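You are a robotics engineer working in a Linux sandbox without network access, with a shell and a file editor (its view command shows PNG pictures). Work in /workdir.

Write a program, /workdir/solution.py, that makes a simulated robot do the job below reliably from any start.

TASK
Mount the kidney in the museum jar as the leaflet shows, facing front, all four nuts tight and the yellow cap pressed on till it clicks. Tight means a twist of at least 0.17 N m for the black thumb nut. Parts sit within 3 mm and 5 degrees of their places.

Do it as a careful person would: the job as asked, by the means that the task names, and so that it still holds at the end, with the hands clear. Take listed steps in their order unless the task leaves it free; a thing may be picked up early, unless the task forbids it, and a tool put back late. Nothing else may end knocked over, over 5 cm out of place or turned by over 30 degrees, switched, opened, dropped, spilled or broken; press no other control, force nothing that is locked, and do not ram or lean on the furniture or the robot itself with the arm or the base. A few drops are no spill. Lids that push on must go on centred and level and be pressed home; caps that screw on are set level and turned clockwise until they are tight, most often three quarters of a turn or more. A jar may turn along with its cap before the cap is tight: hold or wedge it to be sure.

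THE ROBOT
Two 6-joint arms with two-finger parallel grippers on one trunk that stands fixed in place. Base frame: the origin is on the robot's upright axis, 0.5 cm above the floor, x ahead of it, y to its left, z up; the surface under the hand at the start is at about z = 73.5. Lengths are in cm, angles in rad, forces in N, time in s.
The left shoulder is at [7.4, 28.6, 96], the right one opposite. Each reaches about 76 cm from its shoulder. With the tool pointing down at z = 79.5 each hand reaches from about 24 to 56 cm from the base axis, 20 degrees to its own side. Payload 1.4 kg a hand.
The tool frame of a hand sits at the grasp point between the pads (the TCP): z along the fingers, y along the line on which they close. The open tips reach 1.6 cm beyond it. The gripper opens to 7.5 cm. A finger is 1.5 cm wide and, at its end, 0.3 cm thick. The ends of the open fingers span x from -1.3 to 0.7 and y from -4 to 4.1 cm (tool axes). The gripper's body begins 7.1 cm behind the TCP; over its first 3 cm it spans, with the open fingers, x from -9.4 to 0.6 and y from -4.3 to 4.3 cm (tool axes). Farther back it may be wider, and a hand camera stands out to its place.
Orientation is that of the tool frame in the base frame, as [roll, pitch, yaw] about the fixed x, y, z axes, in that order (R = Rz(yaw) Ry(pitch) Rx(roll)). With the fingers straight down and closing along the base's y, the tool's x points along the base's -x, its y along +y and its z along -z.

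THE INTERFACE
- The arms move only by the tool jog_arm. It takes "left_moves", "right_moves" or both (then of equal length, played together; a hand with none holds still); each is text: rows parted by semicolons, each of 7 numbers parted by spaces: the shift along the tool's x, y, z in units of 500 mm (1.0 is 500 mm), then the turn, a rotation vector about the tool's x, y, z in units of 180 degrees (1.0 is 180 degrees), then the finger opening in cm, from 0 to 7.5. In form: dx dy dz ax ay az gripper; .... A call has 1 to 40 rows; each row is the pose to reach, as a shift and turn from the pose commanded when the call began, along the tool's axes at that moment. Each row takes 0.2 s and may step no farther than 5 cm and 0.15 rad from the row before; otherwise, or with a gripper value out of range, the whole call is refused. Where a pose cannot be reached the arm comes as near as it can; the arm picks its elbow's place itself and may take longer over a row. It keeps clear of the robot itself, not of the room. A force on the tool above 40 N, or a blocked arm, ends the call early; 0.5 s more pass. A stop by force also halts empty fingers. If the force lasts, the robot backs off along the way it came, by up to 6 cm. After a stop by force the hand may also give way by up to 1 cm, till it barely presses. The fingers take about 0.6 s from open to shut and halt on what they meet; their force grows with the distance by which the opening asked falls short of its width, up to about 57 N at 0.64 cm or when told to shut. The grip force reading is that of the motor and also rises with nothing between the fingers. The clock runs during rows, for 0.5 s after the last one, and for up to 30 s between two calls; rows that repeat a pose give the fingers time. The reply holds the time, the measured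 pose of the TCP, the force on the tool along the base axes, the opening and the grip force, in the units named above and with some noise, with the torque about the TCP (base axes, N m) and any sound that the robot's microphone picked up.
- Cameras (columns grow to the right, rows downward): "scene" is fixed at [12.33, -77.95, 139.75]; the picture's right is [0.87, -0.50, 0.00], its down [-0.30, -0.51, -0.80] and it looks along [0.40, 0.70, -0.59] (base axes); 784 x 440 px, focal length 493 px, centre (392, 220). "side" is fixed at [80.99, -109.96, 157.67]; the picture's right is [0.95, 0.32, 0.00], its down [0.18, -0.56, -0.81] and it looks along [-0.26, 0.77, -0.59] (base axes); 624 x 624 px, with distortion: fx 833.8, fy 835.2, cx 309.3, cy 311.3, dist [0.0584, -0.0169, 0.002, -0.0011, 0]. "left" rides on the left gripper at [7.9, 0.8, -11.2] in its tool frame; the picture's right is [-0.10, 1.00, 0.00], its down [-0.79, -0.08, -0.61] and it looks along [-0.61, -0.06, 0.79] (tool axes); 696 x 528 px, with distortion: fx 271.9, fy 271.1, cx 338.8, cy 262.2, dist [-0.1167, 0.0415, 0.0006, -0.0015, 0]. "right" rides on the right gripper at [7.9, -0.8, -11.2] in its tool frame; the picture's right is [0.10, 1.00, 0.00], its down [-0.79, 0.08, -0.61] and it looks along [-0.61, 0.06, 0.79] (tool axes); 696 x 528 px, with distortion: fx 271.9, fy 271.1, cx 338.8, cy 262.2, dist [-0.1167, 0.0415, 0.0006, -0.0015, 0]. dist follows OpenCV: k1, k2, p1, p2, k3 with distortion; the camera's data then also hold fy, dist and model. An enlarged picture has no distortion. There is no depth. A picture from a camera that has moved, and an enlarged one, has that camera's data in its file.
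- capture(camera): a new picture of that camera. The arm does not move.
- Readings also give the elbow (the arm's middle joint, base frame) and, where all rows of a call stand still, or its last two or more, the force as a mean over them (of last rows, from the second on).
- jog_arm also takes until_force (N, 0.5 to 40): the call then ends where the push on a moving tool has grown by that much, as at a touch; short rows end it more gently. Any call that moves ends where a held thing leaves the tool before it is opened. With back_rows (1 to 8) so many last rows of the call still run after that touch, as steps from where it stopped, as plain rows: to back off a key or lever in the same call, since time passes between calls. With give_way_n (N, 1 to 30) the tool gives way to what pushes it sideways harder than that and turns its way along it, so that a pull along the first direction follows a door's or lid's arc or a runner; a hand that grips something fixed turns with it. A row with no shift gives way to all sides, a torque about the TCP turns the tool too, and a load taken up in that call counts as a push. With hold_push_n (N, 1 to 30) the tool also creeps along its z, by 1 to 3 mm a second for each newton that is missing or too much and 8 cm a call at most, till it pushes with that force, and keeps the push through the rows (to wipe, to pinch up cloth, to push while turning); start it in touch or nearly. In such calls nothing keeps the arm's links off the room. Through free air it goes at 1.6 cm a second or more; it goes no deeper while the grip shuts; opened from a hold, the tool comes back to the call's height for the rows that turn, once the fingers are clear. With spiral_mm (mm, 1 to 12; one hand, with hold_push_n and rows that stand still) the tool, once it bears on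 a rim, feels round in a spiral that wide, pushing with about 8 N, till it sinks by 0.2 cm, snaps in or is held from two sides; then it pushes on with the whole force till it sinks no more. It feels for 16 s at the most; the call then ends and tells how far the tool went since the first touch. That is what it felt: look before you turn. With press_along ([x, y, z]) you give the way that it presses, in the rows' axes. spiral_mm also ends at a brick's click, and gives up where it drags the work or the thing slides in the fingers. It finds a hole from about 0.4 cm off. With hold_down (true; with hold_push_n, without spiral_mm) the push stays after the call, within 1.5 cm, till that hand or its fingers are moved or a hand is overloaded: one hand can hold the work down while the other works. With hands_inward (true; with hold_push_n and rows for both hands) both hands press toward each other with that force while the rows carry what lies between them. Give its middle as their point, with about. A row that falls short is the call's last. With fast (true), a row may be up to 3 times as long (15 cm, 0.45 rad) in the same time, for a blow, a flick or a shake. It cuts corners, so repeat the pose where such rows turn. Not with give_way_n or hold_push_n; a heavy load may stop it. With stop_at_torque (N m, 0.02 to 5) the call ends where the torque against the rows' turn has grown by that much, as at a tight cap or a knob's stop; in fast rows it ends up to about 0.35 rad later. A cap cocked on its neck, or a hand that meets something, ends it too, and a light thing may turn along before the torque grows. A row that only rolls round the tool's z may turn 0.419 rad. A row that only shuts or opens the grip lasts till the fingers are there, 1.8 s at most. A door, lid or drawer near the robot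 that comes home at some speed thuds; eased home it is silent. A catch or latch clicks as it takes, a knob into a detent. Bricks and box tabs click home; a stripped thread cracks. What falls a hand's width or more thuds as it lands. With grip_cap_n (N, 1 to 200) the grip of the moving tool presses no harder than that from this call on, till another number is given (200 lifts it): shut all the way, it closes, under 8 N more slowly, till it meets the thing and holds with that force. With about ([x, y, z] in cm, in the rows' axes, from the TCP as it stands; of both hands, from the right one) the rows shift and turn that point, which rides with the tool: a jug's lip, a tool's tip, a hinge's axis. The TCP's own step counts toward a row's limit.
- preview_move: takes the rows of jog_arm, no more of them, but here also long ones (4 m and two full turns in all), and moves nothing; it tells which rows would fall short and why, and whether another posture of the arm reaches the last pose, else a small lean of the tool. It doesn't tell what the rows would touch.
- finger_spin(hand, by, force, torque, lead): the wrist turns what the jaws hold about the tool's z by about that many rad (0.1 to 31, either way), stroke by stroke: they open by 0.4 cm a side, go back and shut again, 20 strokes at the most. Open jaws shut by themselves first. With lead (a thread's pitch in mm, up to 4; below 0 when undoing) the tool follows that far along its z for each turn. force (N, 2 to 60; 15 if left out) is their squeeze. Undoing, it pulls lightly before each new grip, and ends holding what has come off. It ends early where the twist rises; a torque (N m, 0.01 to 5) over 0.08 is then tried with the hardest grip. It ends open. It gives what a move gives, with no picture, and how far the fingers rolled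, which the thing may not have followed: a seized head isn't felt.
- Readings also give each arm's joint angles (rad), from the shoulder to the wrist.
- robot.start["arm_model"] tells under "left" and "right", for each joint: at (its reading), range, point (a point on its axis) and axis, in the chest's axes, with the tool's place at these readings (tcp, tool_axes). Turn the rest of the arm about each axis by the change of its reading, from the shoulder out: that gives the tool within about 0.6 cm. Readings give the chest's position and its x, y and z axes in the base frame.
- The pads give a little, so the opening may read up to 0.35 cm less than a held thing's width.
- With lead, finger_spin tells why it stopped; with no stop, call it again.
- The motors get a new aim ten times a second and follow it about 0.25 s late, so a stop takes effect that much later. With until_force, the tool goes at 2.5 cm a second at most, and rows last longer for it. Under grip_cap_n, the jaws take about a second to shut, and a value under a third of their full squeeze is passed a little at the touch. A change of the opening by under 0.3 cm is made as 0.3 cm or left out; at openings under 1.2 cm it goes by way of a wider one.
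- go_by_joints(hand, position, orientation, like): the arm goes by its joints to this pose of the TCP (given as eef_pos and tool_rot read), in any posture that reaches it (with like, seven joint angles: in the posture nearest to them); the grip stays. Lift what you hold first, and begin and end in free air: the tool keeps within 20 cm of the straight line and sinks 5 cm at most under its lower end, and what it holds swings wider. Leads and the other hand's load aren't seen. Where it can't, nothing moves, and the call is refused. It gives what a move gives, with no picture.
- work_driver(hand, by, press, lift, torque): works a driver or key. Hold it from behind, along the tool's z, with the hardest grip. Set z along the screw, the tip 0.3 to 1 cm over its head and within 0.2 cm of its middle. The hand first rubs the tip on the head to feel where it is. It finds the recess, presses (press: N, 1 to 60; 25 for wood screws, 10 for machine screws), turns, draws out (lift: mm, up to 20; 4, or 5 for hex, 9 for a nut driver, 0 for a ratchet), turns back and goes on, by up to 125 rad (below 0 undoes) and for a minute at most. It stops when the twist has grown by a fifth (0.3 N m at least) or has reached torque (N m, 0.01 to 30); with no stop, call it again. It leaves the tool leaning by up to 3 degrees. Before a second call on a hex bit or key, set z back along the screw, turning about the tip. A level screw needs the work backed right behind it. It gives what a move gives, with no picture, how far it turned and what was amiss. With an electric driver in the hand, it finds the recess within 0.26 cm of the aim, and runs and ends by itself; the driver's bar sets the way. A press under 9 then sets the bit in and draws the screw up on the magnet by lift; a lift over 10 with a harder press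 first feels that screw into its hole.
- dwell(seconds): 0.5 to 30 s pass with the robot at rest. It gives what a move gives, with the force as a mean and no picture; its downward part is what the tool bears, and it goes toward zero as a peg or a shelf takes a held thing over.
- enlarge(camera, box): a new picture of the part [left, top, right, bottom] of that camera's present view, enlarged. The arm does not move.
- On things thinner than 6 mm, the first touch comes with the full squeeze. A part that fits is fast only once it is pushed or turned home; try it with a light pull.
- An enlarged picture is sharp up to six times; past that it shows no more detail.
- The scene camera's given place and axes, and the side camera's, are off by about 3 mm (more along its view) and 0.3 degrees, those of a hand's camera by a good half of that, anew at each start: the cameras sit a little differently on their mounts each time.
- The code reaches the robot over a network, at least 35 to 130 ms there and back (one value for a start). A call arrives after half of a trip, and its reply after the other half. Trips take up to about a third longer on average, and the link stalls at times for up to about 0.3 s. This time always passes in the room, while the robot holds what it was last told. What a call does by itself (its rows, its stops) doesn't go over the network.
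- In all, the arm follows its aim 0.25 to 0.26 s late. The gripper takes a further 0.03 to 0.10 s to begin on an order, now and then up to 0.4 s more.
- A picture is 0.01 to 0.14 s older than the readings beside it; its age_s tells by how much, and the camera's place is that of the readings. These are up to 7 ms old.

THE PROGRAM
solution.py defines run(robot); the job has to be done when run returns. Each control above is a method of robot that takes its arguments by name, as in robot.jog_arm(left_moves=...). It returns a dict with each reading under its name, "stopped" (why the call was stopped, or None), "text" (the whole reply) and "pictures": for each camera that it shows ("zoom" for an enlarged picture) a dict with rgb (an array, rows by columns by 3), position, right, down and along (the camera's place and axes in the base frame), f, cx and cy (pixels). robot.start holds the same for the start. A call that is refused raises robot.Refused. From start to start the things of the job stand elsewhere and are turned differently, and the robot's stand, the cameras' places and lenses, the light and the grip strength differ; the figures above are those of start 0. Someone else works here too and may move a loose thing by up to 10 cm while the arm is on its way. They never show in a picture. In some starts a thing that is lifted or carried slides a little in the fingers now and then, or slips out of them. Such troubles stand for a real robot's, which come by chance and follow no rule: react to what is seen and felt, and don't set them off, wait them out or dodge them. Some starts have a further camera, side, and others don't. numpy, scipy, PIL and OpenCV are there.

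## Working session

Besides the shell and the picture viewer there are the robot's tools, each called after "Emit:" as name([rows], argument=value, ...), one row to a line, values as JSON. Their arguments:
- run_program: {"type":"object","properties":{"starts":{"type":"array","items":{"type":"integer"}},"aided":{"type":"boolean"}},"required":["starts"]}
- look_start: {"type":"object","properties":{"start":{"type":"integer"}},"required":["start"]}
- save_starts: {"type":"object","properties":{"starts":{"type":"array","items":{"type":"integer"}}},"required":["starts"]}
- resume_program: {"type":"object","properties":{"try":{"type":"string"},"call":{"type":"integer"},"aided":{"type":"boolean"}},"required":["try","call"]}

Start 0 reads:
clock: 0.0
left_eef_pos: [27.19, 3.66, 99.54]
left_tool_rot: [3.14, 0.009, 3.138]
left_force: [0.3, -0.4, 0.7]
left_ft_torque: [0.02, -0.01, -0.01]
left_width: 7.5
left_grasp_force: 0.2
left_joint angles: [0.803, 0.37, 0.0, 1.323, 1.443, 1.578, 0.799]
left_elbow: [13.99, 21.69, 120.59]
right_eef_pos: [29.37, -15.82, 99.46]
right_tool_rot: [3.135, 0.0, -3.141]
right_force: [0.7, -0.4, -0.3]
right_ft_torque: [0.04, 0.01, 0.0]
right_width: 7.5
right_grasp_force: 0.1
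right_joint angles: [0.469, 0.148, 0.0, 1.607, 1.382, 1.566, 0.469]
right_elbow: [11.21, -27.31, 122.11]
chest position: [-0.0, -0.01, 96.02]
chest axes: [[1.0, -0.0003, 0.0], [0.0003, 1.0, 0.0], [0.0, 0.0, 1.0]]
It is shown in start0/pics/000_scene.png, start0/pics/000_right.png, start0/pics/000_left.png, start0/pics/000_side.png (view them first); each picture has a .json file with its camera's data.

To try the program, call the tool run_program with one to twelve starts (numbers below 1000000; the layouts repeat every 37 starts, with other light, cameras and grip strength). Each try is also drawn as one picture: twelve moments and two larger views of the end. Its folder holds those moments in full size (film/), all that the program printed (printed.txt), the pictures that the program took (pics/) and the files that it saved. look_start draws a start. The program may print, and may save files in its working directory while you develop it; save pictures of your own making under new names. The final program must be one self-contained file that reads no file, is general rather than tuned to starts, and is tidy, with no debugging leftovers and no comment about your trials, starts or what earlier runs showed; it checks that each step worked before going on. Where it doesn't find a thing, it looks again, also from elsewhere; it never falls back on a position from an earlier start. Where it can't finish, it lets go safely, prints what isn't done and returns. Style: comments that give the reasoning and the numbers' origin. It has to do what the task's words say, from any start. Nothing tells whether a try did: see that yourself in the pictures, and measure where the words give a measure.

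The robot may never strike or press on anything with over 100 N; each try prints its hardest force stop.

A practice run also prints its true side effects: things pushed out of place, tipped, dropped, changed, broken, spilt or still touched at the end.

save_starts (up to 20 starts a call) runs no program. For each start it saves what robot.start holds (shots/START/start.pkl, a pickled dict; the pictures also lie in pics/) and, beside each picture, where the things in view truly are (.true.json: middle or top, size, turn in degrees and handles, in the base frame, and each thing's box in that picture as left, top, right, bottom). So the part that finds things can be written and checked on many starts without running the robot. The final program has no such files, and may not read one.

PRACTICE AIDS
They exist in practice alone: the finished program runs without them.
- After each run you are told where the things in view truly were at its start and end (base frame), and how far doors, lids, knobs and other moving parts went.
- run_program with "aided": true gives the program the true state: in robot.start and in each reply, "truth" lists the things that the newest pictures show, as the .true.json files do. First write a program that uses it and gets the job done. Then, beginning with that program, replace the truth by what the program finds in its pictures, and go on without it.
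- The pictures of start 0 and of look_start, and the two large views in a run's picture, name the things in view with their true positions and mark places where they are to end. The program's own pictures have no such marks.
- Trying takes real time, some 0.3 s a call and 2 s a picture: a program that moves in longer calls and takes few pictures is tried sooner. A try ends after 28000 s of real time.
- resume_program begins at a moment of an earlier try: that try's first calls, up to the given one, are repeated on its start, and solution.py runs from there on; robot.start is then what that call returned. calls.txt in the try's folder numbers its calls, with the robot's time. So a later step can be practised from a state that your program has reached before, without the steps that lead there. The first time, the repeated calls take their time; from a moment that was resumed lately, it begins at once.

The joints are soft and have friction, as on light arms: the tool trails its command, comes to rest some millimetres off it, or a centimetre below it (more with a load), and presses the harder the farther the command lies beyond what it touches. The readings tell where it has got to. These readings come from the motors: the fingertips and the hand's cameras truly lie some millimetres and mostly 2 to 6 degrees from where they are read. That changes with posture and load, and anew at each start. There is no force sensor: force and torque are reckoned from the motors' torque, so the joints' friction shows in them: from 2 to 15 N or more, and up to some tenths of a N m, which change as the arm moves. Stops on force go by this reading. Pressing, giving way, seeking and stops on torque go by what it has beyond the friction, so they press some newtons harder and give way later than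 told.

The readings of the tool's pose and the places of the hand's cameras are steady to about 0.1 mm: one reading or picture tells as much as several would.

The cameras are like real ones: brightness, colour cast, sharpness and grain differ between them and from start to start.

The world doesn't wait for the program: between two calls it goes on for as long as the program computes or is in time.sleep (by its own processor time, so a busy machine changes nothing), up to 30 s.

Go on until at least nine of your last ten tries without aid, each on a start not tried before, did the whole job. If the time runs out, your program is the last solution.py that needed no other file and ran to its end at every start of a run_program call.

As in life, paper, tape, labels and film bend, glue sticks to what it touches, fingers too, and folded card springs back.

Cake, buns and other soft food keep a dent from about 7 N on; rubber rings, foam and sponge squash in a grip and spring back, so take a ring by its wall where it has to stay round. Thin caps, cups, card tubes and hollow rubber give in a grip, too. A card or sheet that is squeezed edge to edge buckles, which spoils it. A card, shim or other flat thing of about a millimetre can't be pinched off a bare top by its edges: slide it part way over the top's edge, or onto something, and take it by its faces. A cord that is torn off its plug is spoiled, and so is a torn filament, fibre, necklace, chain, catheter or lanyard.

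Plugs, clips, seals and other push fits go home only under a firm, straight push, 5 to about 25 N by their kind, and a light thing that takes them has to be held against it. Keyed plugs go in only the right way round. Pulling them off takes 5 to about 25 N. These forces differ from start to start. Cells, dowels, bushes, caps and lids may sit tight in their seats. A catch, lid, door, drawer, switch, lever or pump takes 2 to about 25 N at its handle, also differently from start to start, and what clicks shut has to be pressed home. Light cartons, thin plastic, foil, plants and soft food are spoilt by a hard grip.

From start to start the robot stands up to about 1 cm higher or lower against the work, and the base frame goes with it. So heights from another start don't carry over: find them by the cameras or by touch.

```bash
cd /workdir; ls -laR . | head -50; for f in start0/pics/*.json; do echo $f; cat $f; echo; done; nproc; free -g
```

```text
.:
total 16
drwxr-xr-x  4 agent agent 4096 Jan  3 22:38 .
drwxr-xr-x 22 root  root  4096 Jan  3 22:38 ..
drwxr-xr-x  2 agent agent 4096 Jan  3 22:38 pics
drwxr-xr-x  3 agent agent 4096 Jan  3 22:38 start0

./pics:
total 8
drwxr-xr-x 2 agent agent 4096 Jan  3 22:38 .
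drwxr-xr-x 4 agent agent 4096 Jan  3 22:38 ..

./start0:
total 12
drwxr-xr-x 3 agent agent 4096 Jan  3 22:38 .
drwxr-xr-x 4 agent agent 4096 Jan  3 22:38 ..
drwxr-xr-x 2 agent agent 4096 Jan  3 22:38 pics

./start0/pics:
total 2044
drwxr-xr-x 2 agent agent   4096 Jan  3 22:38 .
drwxr-xr-x 3 agent agent   4096 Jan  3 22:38 ..
-rw-r--r-- 1 agent agent    274 Jan  1  1970 000_left.json
-rw-r--r-- 1 agent agent 468025 Jan  1  1970 000_left.png
-rw-r--r-- 1 agent agent    276 Jan  1  1970 000_right.json
-rw-r--r-- 1 agent agent 460580 Jan  1  1970 000_right.png
-rw-r--r-- 1 agent agent    191 Jan  1  1970 000_scene.json
-rw-r--r-- 1 agent agent 532540 Jan  1  1970 000_scene.png
-rw-r--r-- 1 agent agent    274 Jan  1  1970 000_side.json
-rw-r--r-- 1 agent agent 594419 Jan  1  1970 000_side.png
start0/pics/000_left.json
{"position": [19.28, 4.55, 110.82], "right": [0.1006, 0.9949, 0.0033], "down": [0.7813, -0.081, 0.6188], "along": [0.6159, -0.0597, -0.7856], "f": 271.9, "cx": 338.8, "cy": 262.2, "fy": 271.1, "dist": [-0.1167, 0.0415, 0.0006, -0.0015, 0], "model": "radial", "age_s": 0.045}
start0/pics/000_right.json
{"position": [21.52, -16.68, 110.78], "right": [-0.0976, 0.9952, 0.0078], "down": [0.7862, 0.0723, 0.6137], "along": [0.6103, 0.0661, -0.7895], "f": 271.9, "cx": 338.8, "cy": 262.2, "fy": 271.1, "dist": [-0.1167, 0.0415, 0.0006, -0.0015, 0], "model": "radial", "age_s": 0.037}
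start0/pics/000_scene.json
{"position": [12.33, -77.95, 139.75], "right": [0.866, -0.5, 0.0], "down": [-0.2967, -0.514, -0.8048], "along": [0.4024, 0.697, -0.5935], "f": 493.1, "cx": 392.0, "cy": 220.0, "age_s": 0.096}
start0/pics/000_side.json
{"position": [80.99, -109.96, 157.67], "right": [0.9489, 0.3156, 0.0], "down": [0.1847, -0.5554, -0.8108], "along": [-0.2559, 0.7694, -0.5853], "f": 833.8, "cx": 309.3, "cy": 311.3, "fy": 835.2, "dist": [0.0584, -0.0169, 0.002, -0.0011, 0], "model": "radial", "age_s": 0.08}
2
               total        used        free      shared  buff/cache   available
Mem:               3           0           3           0           0           3
Swap:              0           0           0
```

View /workdir/start0/pics/000_scene.png

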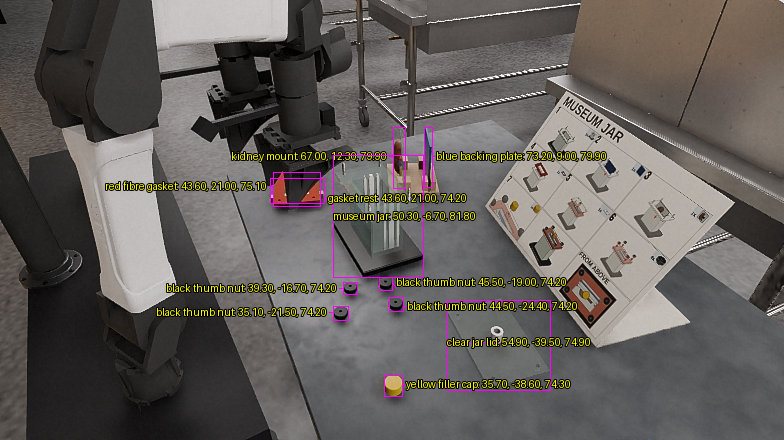

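View /workdir/start0/pics/000_right.png

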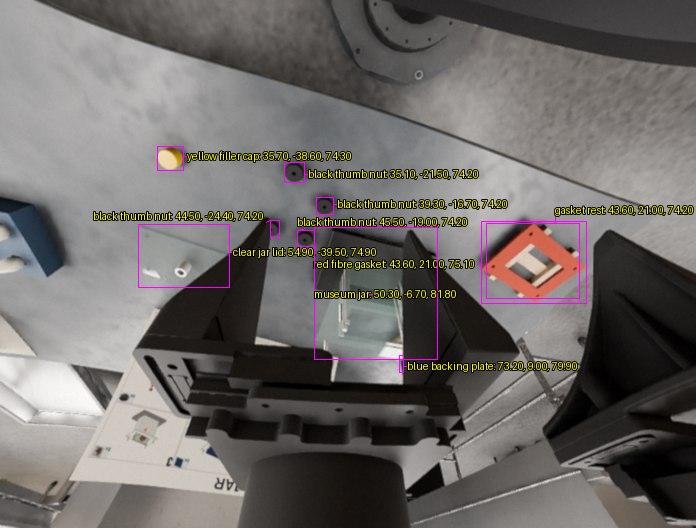

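View /workdir/start0/pics/000_left.png

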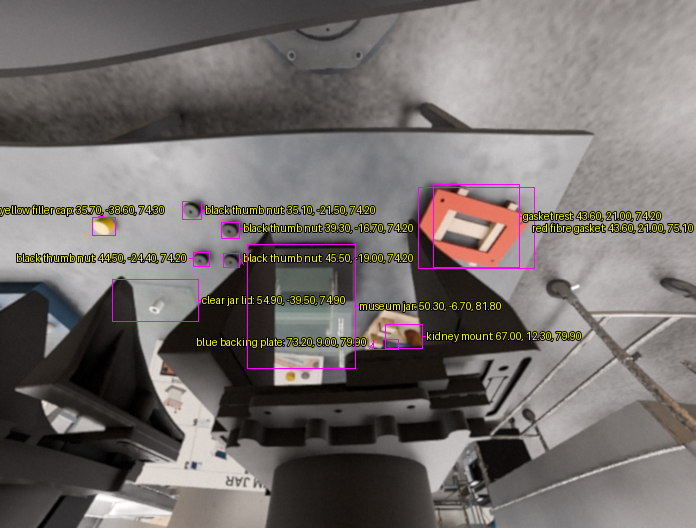

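View /workdir/start0/pics/000_side.png

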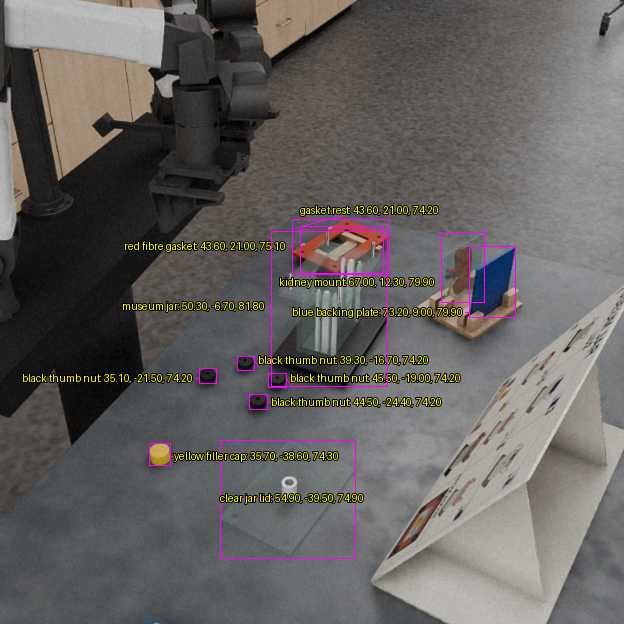

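Emit:
save_starts(starts=[0,1,2,3,4,5,6,7,8,9,10,11,12,13,14,15,16,17,18,19])

```text
shots/0: start.pkl, pics/000_scene.true.json, pics/000_right.true.json, pics/000_left.true.json, pics/000_side.true.json
shots/1: start.pkl, pics/000_scene.true.json, pics/000_right.true.json, pics/000_left.true.json, pics/000_side.true.json
shots/2: start.pkl, pics/000_scene.true.json, pics/000_right.true.json, pics/000_left.true.json, pics/000_side.true.json
shots/3: start.pkl, pics/000_scene.true.json, pics/000_right.true.json, pics/000_left.true.json, pics/000_side.true.json
shots/4: start.pkl, pics/000_scene.true.json, pics/000_right.true.json, pics/000_left.true.json, pics/000_side.true.json
shots/5: start.pkl, pics/000_scene.true.json, pics/000_right.true.json, pics/000_left.true.json, pics/000_side.true.json
shots/6: start.pkl, pics/000_scene.true.json, pics/000_right.true.json, pics/000_left.true.json, pics/000_side.true.json
shots/7: start.pkl, pics/000_scene.true.json, pics/000_right.true.json, pics/000_left.true.json, pics/000_side.true.json
shots/8: start.pkl, pics/000_scene.true.json, pics/000_right.true.json, pics/000_left.true.json, pics/000_side.true.json
shots/9: start.pkl, pics/000_scene.true.json, pics/000_right.true.json, pics/000_left.true.json, pics/000_side.true.json
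shots/10: start.pkl, pics/000_scene.true.json, pics/000_right.true.json, pics/000_left.true.json, pics/000_side.true.json
shots/11: start.pkl, pics/000_scene.true.json, pics/000_right.true.json, pics/000_left.true.json, pics/000_side.true.json
shots/12: start.pkl, pics/000_scene.true.json, pics/000_right.true.json, pics/000_left.true.json, pics/000_side.true.json
shots/13: start.pkl, pics/000_scene.true.json, pics/000_right.true.json, pics/000_left.true.json, pics/000_side.true.json
shots/14: start.pkl, pics/000_scene.true.json, pics/000_right.true.json, pics/000_left.true.json, pics/000_side.true.json
shots/15: start.pkl, pics/000_scene.true.json, pics/000_right.true.json, pics/000_left.true.json, pics/000_side.true.json
shots/16: start.pkl, pics/000_scene.true.json, pics/000_right.true.json, pics/000_left.true.json, pics/000_side.true.json
shots/17: start.pkl, pics/000_scene.true.json, pics/000_right.true.json, pics/000_left.true.json, pics/000_side.true.json
shots/18: start.pkl, pics/000_scene.true.json, pics/000_right.true.json, pics/000_left.true.json, pics/000_side.true.json
shots/19: start.pkl, pics/000_scene.true.json, pics/000_right.true.json, pics/000_left.true.json, pics/000_side.true.json
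```

```bash
cd /workdir; ls shots shots/0 shots/0/pics; cat shots/0/pics/*scene.true.json; python -c "
import pickle
d=pickle.load(open('shots/0/start.pkl','rb'))
for k,v in d.items():
    if k!='pictures': print(k,v)
for k,v in d['pictures'].items(): print(k,{a:(b if a!='rgb' else b.shape) for a,b in v.items()})
"; python --version; pip list 2>/dev/null
```

```text
shots:
0
1
10
11
12
13
14
15
16
17
18
19
2
3
4
5
6
7
8
9

shots/0:
pics
start.pkl

shots/0/pics:
000_left.json
000_left.png
000_left.true.json
000_right.json
000_right.png
000_right.true.json
000_scene.json
000_scene.png
000_scene.true.json
000_side.json
000_side.png
000_side.true.json
{"time_s": 0.0, "things": [{"name": "blue backing plate", "centre": [73.2, 9.0, 79.9], "size": [10.2, 0.5, 11.2], "yaw": -118.0, "tilt": 0, "foot_top_z": [74.3, 85.5], "box": [424, 127, 432, 187]}, {"name": "kidney mount", "centre": [67.0, 12.3, 79.9], "size": [10.2, 2.3, 11.2], "yaw": -118.0, "tilt": 2, "foot_top_z": [74.2, 85.5], "box": [393, 127, 405, 188]}, {"name": "red fibre gasket", "centre": [43.6, 21.0, 75.1], "size": [16.4, 10.6, 0.4], "yaw": -111.0, "tilt": 0, "foot_top_z": [74.9, 75.3], "box": [273, 172, 320, 206]}, {"name": "clear jar lid", "centre": [54.9, -39.5, 74.9], "size": [16.4, 10.6, 2.8], "yaw": 77.0, "tilt": 0, "foot_top_z": [73.5, 76.3], "box": [447, 300, 550, 390]}, {"name": "black thumb nut", "centre": [39.3, -16.7, 74.2], "size": [2.5, 2.5, 1.4], "yaw": 158.0, "tilt": 0, "foot_top_z": [73.5, 74.9], "box": [343, 282, 357, 294]}, {"name": "black thumb nut", "centre": [35.1, -21.5, 74.2], "size": [2.5, 2.5, 1.4], "yaw": 26.0, "tilt": 0, "foot_top_z": [73.5, 74.9], "box": [333, 306, 348, 320]}, {"name": "black thumb nut", "centre": [45.5, -19.0, 74.2], "size": [2.5, 2.5, 1.4], "yaw": -27.0, "tilt": 0, "foot_top_z":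 [73.5, 74.9], "box": [379, 277, 392, 290]}, {"name": "black thumb nut", "centre": [44.5, -24.4, 74.2], "size": [2.5, 2.5, 1.4], "yaw": 146.0, "tilt": 0, "foot_top_z": [73.5, 74.9], "box": [389, 297, 403, 311]}, {"name": "yellow filler cap", "centre": [35.7, -38.6, 74.3], "size": [2.7, 2.7, 1.6], "yaw": -18.0, "tilt": 0, "foot_top_z": [73.5, 75.1], "box": [384, 375, 402, 396]}, {"name": "museum jar", "centre": [50.3, -6.7, 81.8], "size": [18.0, 13.0, 16.7], "yaw": -96.0, "tilt": 0, "foot_top_z": [73.5, 90.2], "box": [333, 155, 423, 277]}, {"name": "gasket rest", "centre": [43.6, 21.0, 74.2], "size": [10.0, 12.4, 1.4], "yaw": -111.0, "tilt": 0, "foot_top_z": [73.5, 74.9], "box": [270, 178, 324, 203]}]}stopped None
text clock: 0.0
left_eef_pos: [27.19, 3.66, 99.54]
left_tool_rot: [3.14, 0.009, 3.138]
left_force: [0.3, -0.4, 0.7]
left_ft_torque: [0.02, -0.01, -0.01]
left_width: 7.5
left_grasp_force: 0.2
left_joint angles: [0.803, 0.37, 0.0, 1.323, 1.443, 1.578, 0.799]
left_elbow: [13.99, 21.69, 120.59]
right_eef_pos: [29.37, -15.82, 99.46]
right_tool_rot: [3.135, 0.0, -3.141]
right_force: [0.7, -0.4, -0.3]
right_ft_torque: [0.04, 0.01, 0.0]
right_width: 7.5
right_grasp_force: 0.1
right_joint angles: [0.469, 0.148, 0.0, 1.607, 1.382, 1.566, 0.469]
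right_elbow: [11.21, -27.31, 122.11]
chest position: [-0.0, -0.01, 96.02]
chest axes: [[1.0, -0.0003, 0.0], [0.0003, 1.0, 0.0], [0.0, 0.0, 1.0]]
clock 0.0
left_eef_pos [27.19, 3.66, 99.54]
left_tool_rot [3.14, 0.009, 3.138]
left_force [0.3, -0.4, 0.7]
left_ft_torque [0.02, -0.01, -0.01]
left_width 7.5
left_grasp_force 0.2
left_joint angles [0.803, 0.37, 0.0, 1.323, 1.443, 1.578, 0.799]
left_elbow [13.99, 21.69, 120.59]
right_eef_pos [29.37, -15.82, 99.46]
right_tool_rot [3.135, 0.0, -3.141]
right_force [0.7, -0.4, -0.3]
right_ft_torque [0.04, 0.01, 0.0]
right_width 7.5
right_grasp_force 0.1
right_joint angles [0.469, 0.148, 0.0, 1.607, 1.382, 1.566, 0.469]
right_elbow [11.21, -27.31, 122.11]
chest position [-0.0, -0.01, 96.02]
chest axes [[1.0, -0.0003, 0.0], [0.0003, 1.0, 0.0], [0.0, 0.0, 1.0]]
arm_model {'left': {'at': [0.80285, 0.36966, 0.0, 1.32296, 1.44391, 1.57743, 0.79954], 'range': [[-2.58309, 3.01942], [-1.53589, 2.05949], [0.0, 0.0], [0.03491, 3.05433], [-1.53589, 1.53589], [0.03491, 3.10669], [-2.05949, 2.05949]], 'point': [[6.0, 30.0, -4.09], [7.39, 28.56, 0.0], [7.39, 28.56, 0.0], [14.01, 21.7, 24.62], [31.41, 3.68, 27.59], [34.18, 0.81, 20.21], [31.47, 3.66, 16.66]], 'axis': [[0.0, 0.0, -1.0], [0.7193, 0.6947, 0.0], [0.0, 0.0, 0.0], [0.7193, 0.6947, 0.0], [0.7193, 0.6947, 0.0], [0.6947, -0.7193, 0.005], [-0.0083, -0.001, 1.0]], 'slides': [False, False, False, False, False, False, False], 'tcp': [27.18, 3.69, 3.53], 'tool_axes': [[-1.0, 0.0032, -0.0083], [0.0032, 1.0, 0.001], [0.0083, 0.001, -1.0]]}, 'right': {'at': [0.46914, 0.148, 0.0, 1.60797, 1.38213, 1.56539, 0.46949], 'range': [[-2.58309, 3.01942], [-1.53589, 2.05949], [0.0, 0.0], [0.03491, 3.05433], [-1.53589, 1.53589], [0.03491, 3.10669], [-2.05949, 2.05949]], 'point': [[6.0, -30.0, -4.09], [7.78, -29.09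, 0.0], [7.78, -29.09, 0.0], [11.25, -27.33, 26.11], [33.72, -15.94, 27.5], [37.27, -14.15, 20.11], [33.75, -15.91, 16.57]], 'axis': [[0.0, 0.0, 1.0], [-0.4522, 0.8919, 0.0], [0.0, 0.0, 0.0], [-0.4522, 0.8919, 0.0], [-0.4522, 0.8919, 0.0], [-0.8919, -0.4522, -0.0035], [0.0007, 0.0064, -1.0]], 'slides': [False, False, False, False, False, False, False], 'tcp': [29.35, -15.83, 3.47], 'tool_axes': [[-1.0, 0.0004, -0.0007], [0.0004, 1.0, 0.0064], [0.0007, 0.0064, -1.0]]}}
scene {'position': array([ 12.33, -77.95, 139.75]), 'right': array([ 0.866, -0.5  ,  0.   ]), 'down': array([-0.2967, -0.514 , -0.8048]), 'along': array([ 0.4024,  0.697 , -0.5935]), 'f': 493.1, 'cx': 392.0, 'cy': 220.0, 'age_s': 0.096, 'rgb': (440, 784, 3)}
right {'position': array([ 21.52, -16.68, 110.78]), 'right': array([-0.0976,  0.9952,  0.0078]), 'down': array([0.7862, 0.0723, 0.6137]), 'along': array([ 0.6103,  0.0661, -0.7895]), 'f': 271.9, 'cx': 338.8, 'cy': 262.2, 'fy': 271.1, 'dist': array([-0.1167,  0.0415,  0.0006, -0.0015,  0.    ]), 'model': 'radial', 'age_s': 0.037, 'rgb': (528, 696, 3)}
left {'position': array([ 19.28,   4.55, 110.82]), 'right': array([0.1006, 0.9949, 0.0033]), 'down': array([ 0.7813, -0.081 ,  0.6188]), 'along': array([ 0.6159, -0.0597, -0.7856]), 'f': 271.9, 'cx': 338.8, 'cy': 262.2, 'fy': 271.1, 'dist': array([-0.1167,  0.0415,  0.0006, -0.0015,  0.    ]), 'model': 'radial', 'age_s': 0.045, 'rgb': (528, 696, 3)}
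side {'position': array([  80.99, -109.96,  157.67]), 'right': array([0.9489, 0.3156, 0.    ]), 'down': array([ 0.1847, -0.5554, -0.8108]), 'along': array([-0.2559,  0.7694, -0.5853]), 'f': 833.8, 'cx': 309.3, 'cy': 311.3, 'fy': 835.2, 'dist': array([ 0.0584, -0.0169,  0.002 , -0.0011,  0.    ]), 'model': 'radial', 'age_s': 0.08, 'rgb': (624, 624, 3)}
Python 3.13.15
```

Emit:
save_starts(starts=[20,21,22,23,24,25,26,27,28,29,30,31,32,33,34,35,36])

```text
shots/20: start.pkl, pics/000_scene.true.json, pics/000_right.true.json, pics/000_left.true.json, pics/000_side.true.json
shots/21: start.pkl, pics/000_scene.true.json, pics/000_right.true.json, pics/000_left.true.json, pics/000_side.true.json
shots/22: start.pkl, pics/000_scene.true.json, pics/000_right.true.json, pics/000_left.true.json, pics/000_side.true.json
shots/23: start.pkl, pics/000_scene.true.json, pics/000_right.true.json, pics/000_left.true.json, pics/000_side.true.json
shots/24: start.pkl, pics/000_scene.true.json, pics/000_right.true.json, pics/000_left.true.json, pics/000_side.true.json
shots/25: start.pkl, pics/000_scene.true.json, pics/000_right.true.json, pics/000_left.true.json, pics/000_side.true.json
shots/26: start.pkl, pics/000_scene.true.json, pics/000_right.true.json, pics/000_left.true.json, pics/000_side.true.json
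shots/27: start.pkl, pics/000_scene.true.json, pics/000_right.true.json, pics/000_left.true.json, pics/000_side.true.json
shots/28: start.pkl, pics/000_scene.true.json, pics/000_right.true.json, pics/000_left.true.json, pics/000_side.true.json
shots/29: start.pkl, pics/000_scene.true.json, pics/000_right.true.json, pics/000_left.true.json, pics/000_side.true.json
shots/30: start.pkl, pics/000_scene.true.json, pics/000_right.true.json, pics/000_left.true.json, pics/000_side.true.json
shots/31: start.pkl, pics/000_scene.true.json, pics/000_right.true.json, pics/000_left.true.json, pics/000_side.true.json
shots/32: start.pkl, pics/000_scene.true.json, pics/000_right.true.json, pics/000_left.true.json, pics/000_side.true.json
shots/33: start.pkl, pics/000_scene.true.json, pics/000_right.true.json, pics/000_left.true.json, pics/000_side.true.json
shots/34: start.pkl, pics/000_scene.true.json, pics/000_right.true.json, pics/000_left.true.json, pics/000_side.true.json
shots/35: start.pkl, pics/000_scene.true.json, pics/000_right.true.json, pics/000_left.true.json, pics/000_side.true.json
shots/36: start.pkl, pics/000_scene.true.json, pics/000_right.true.json, pics/000_left.true.json, pics/000_side.true.json
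```

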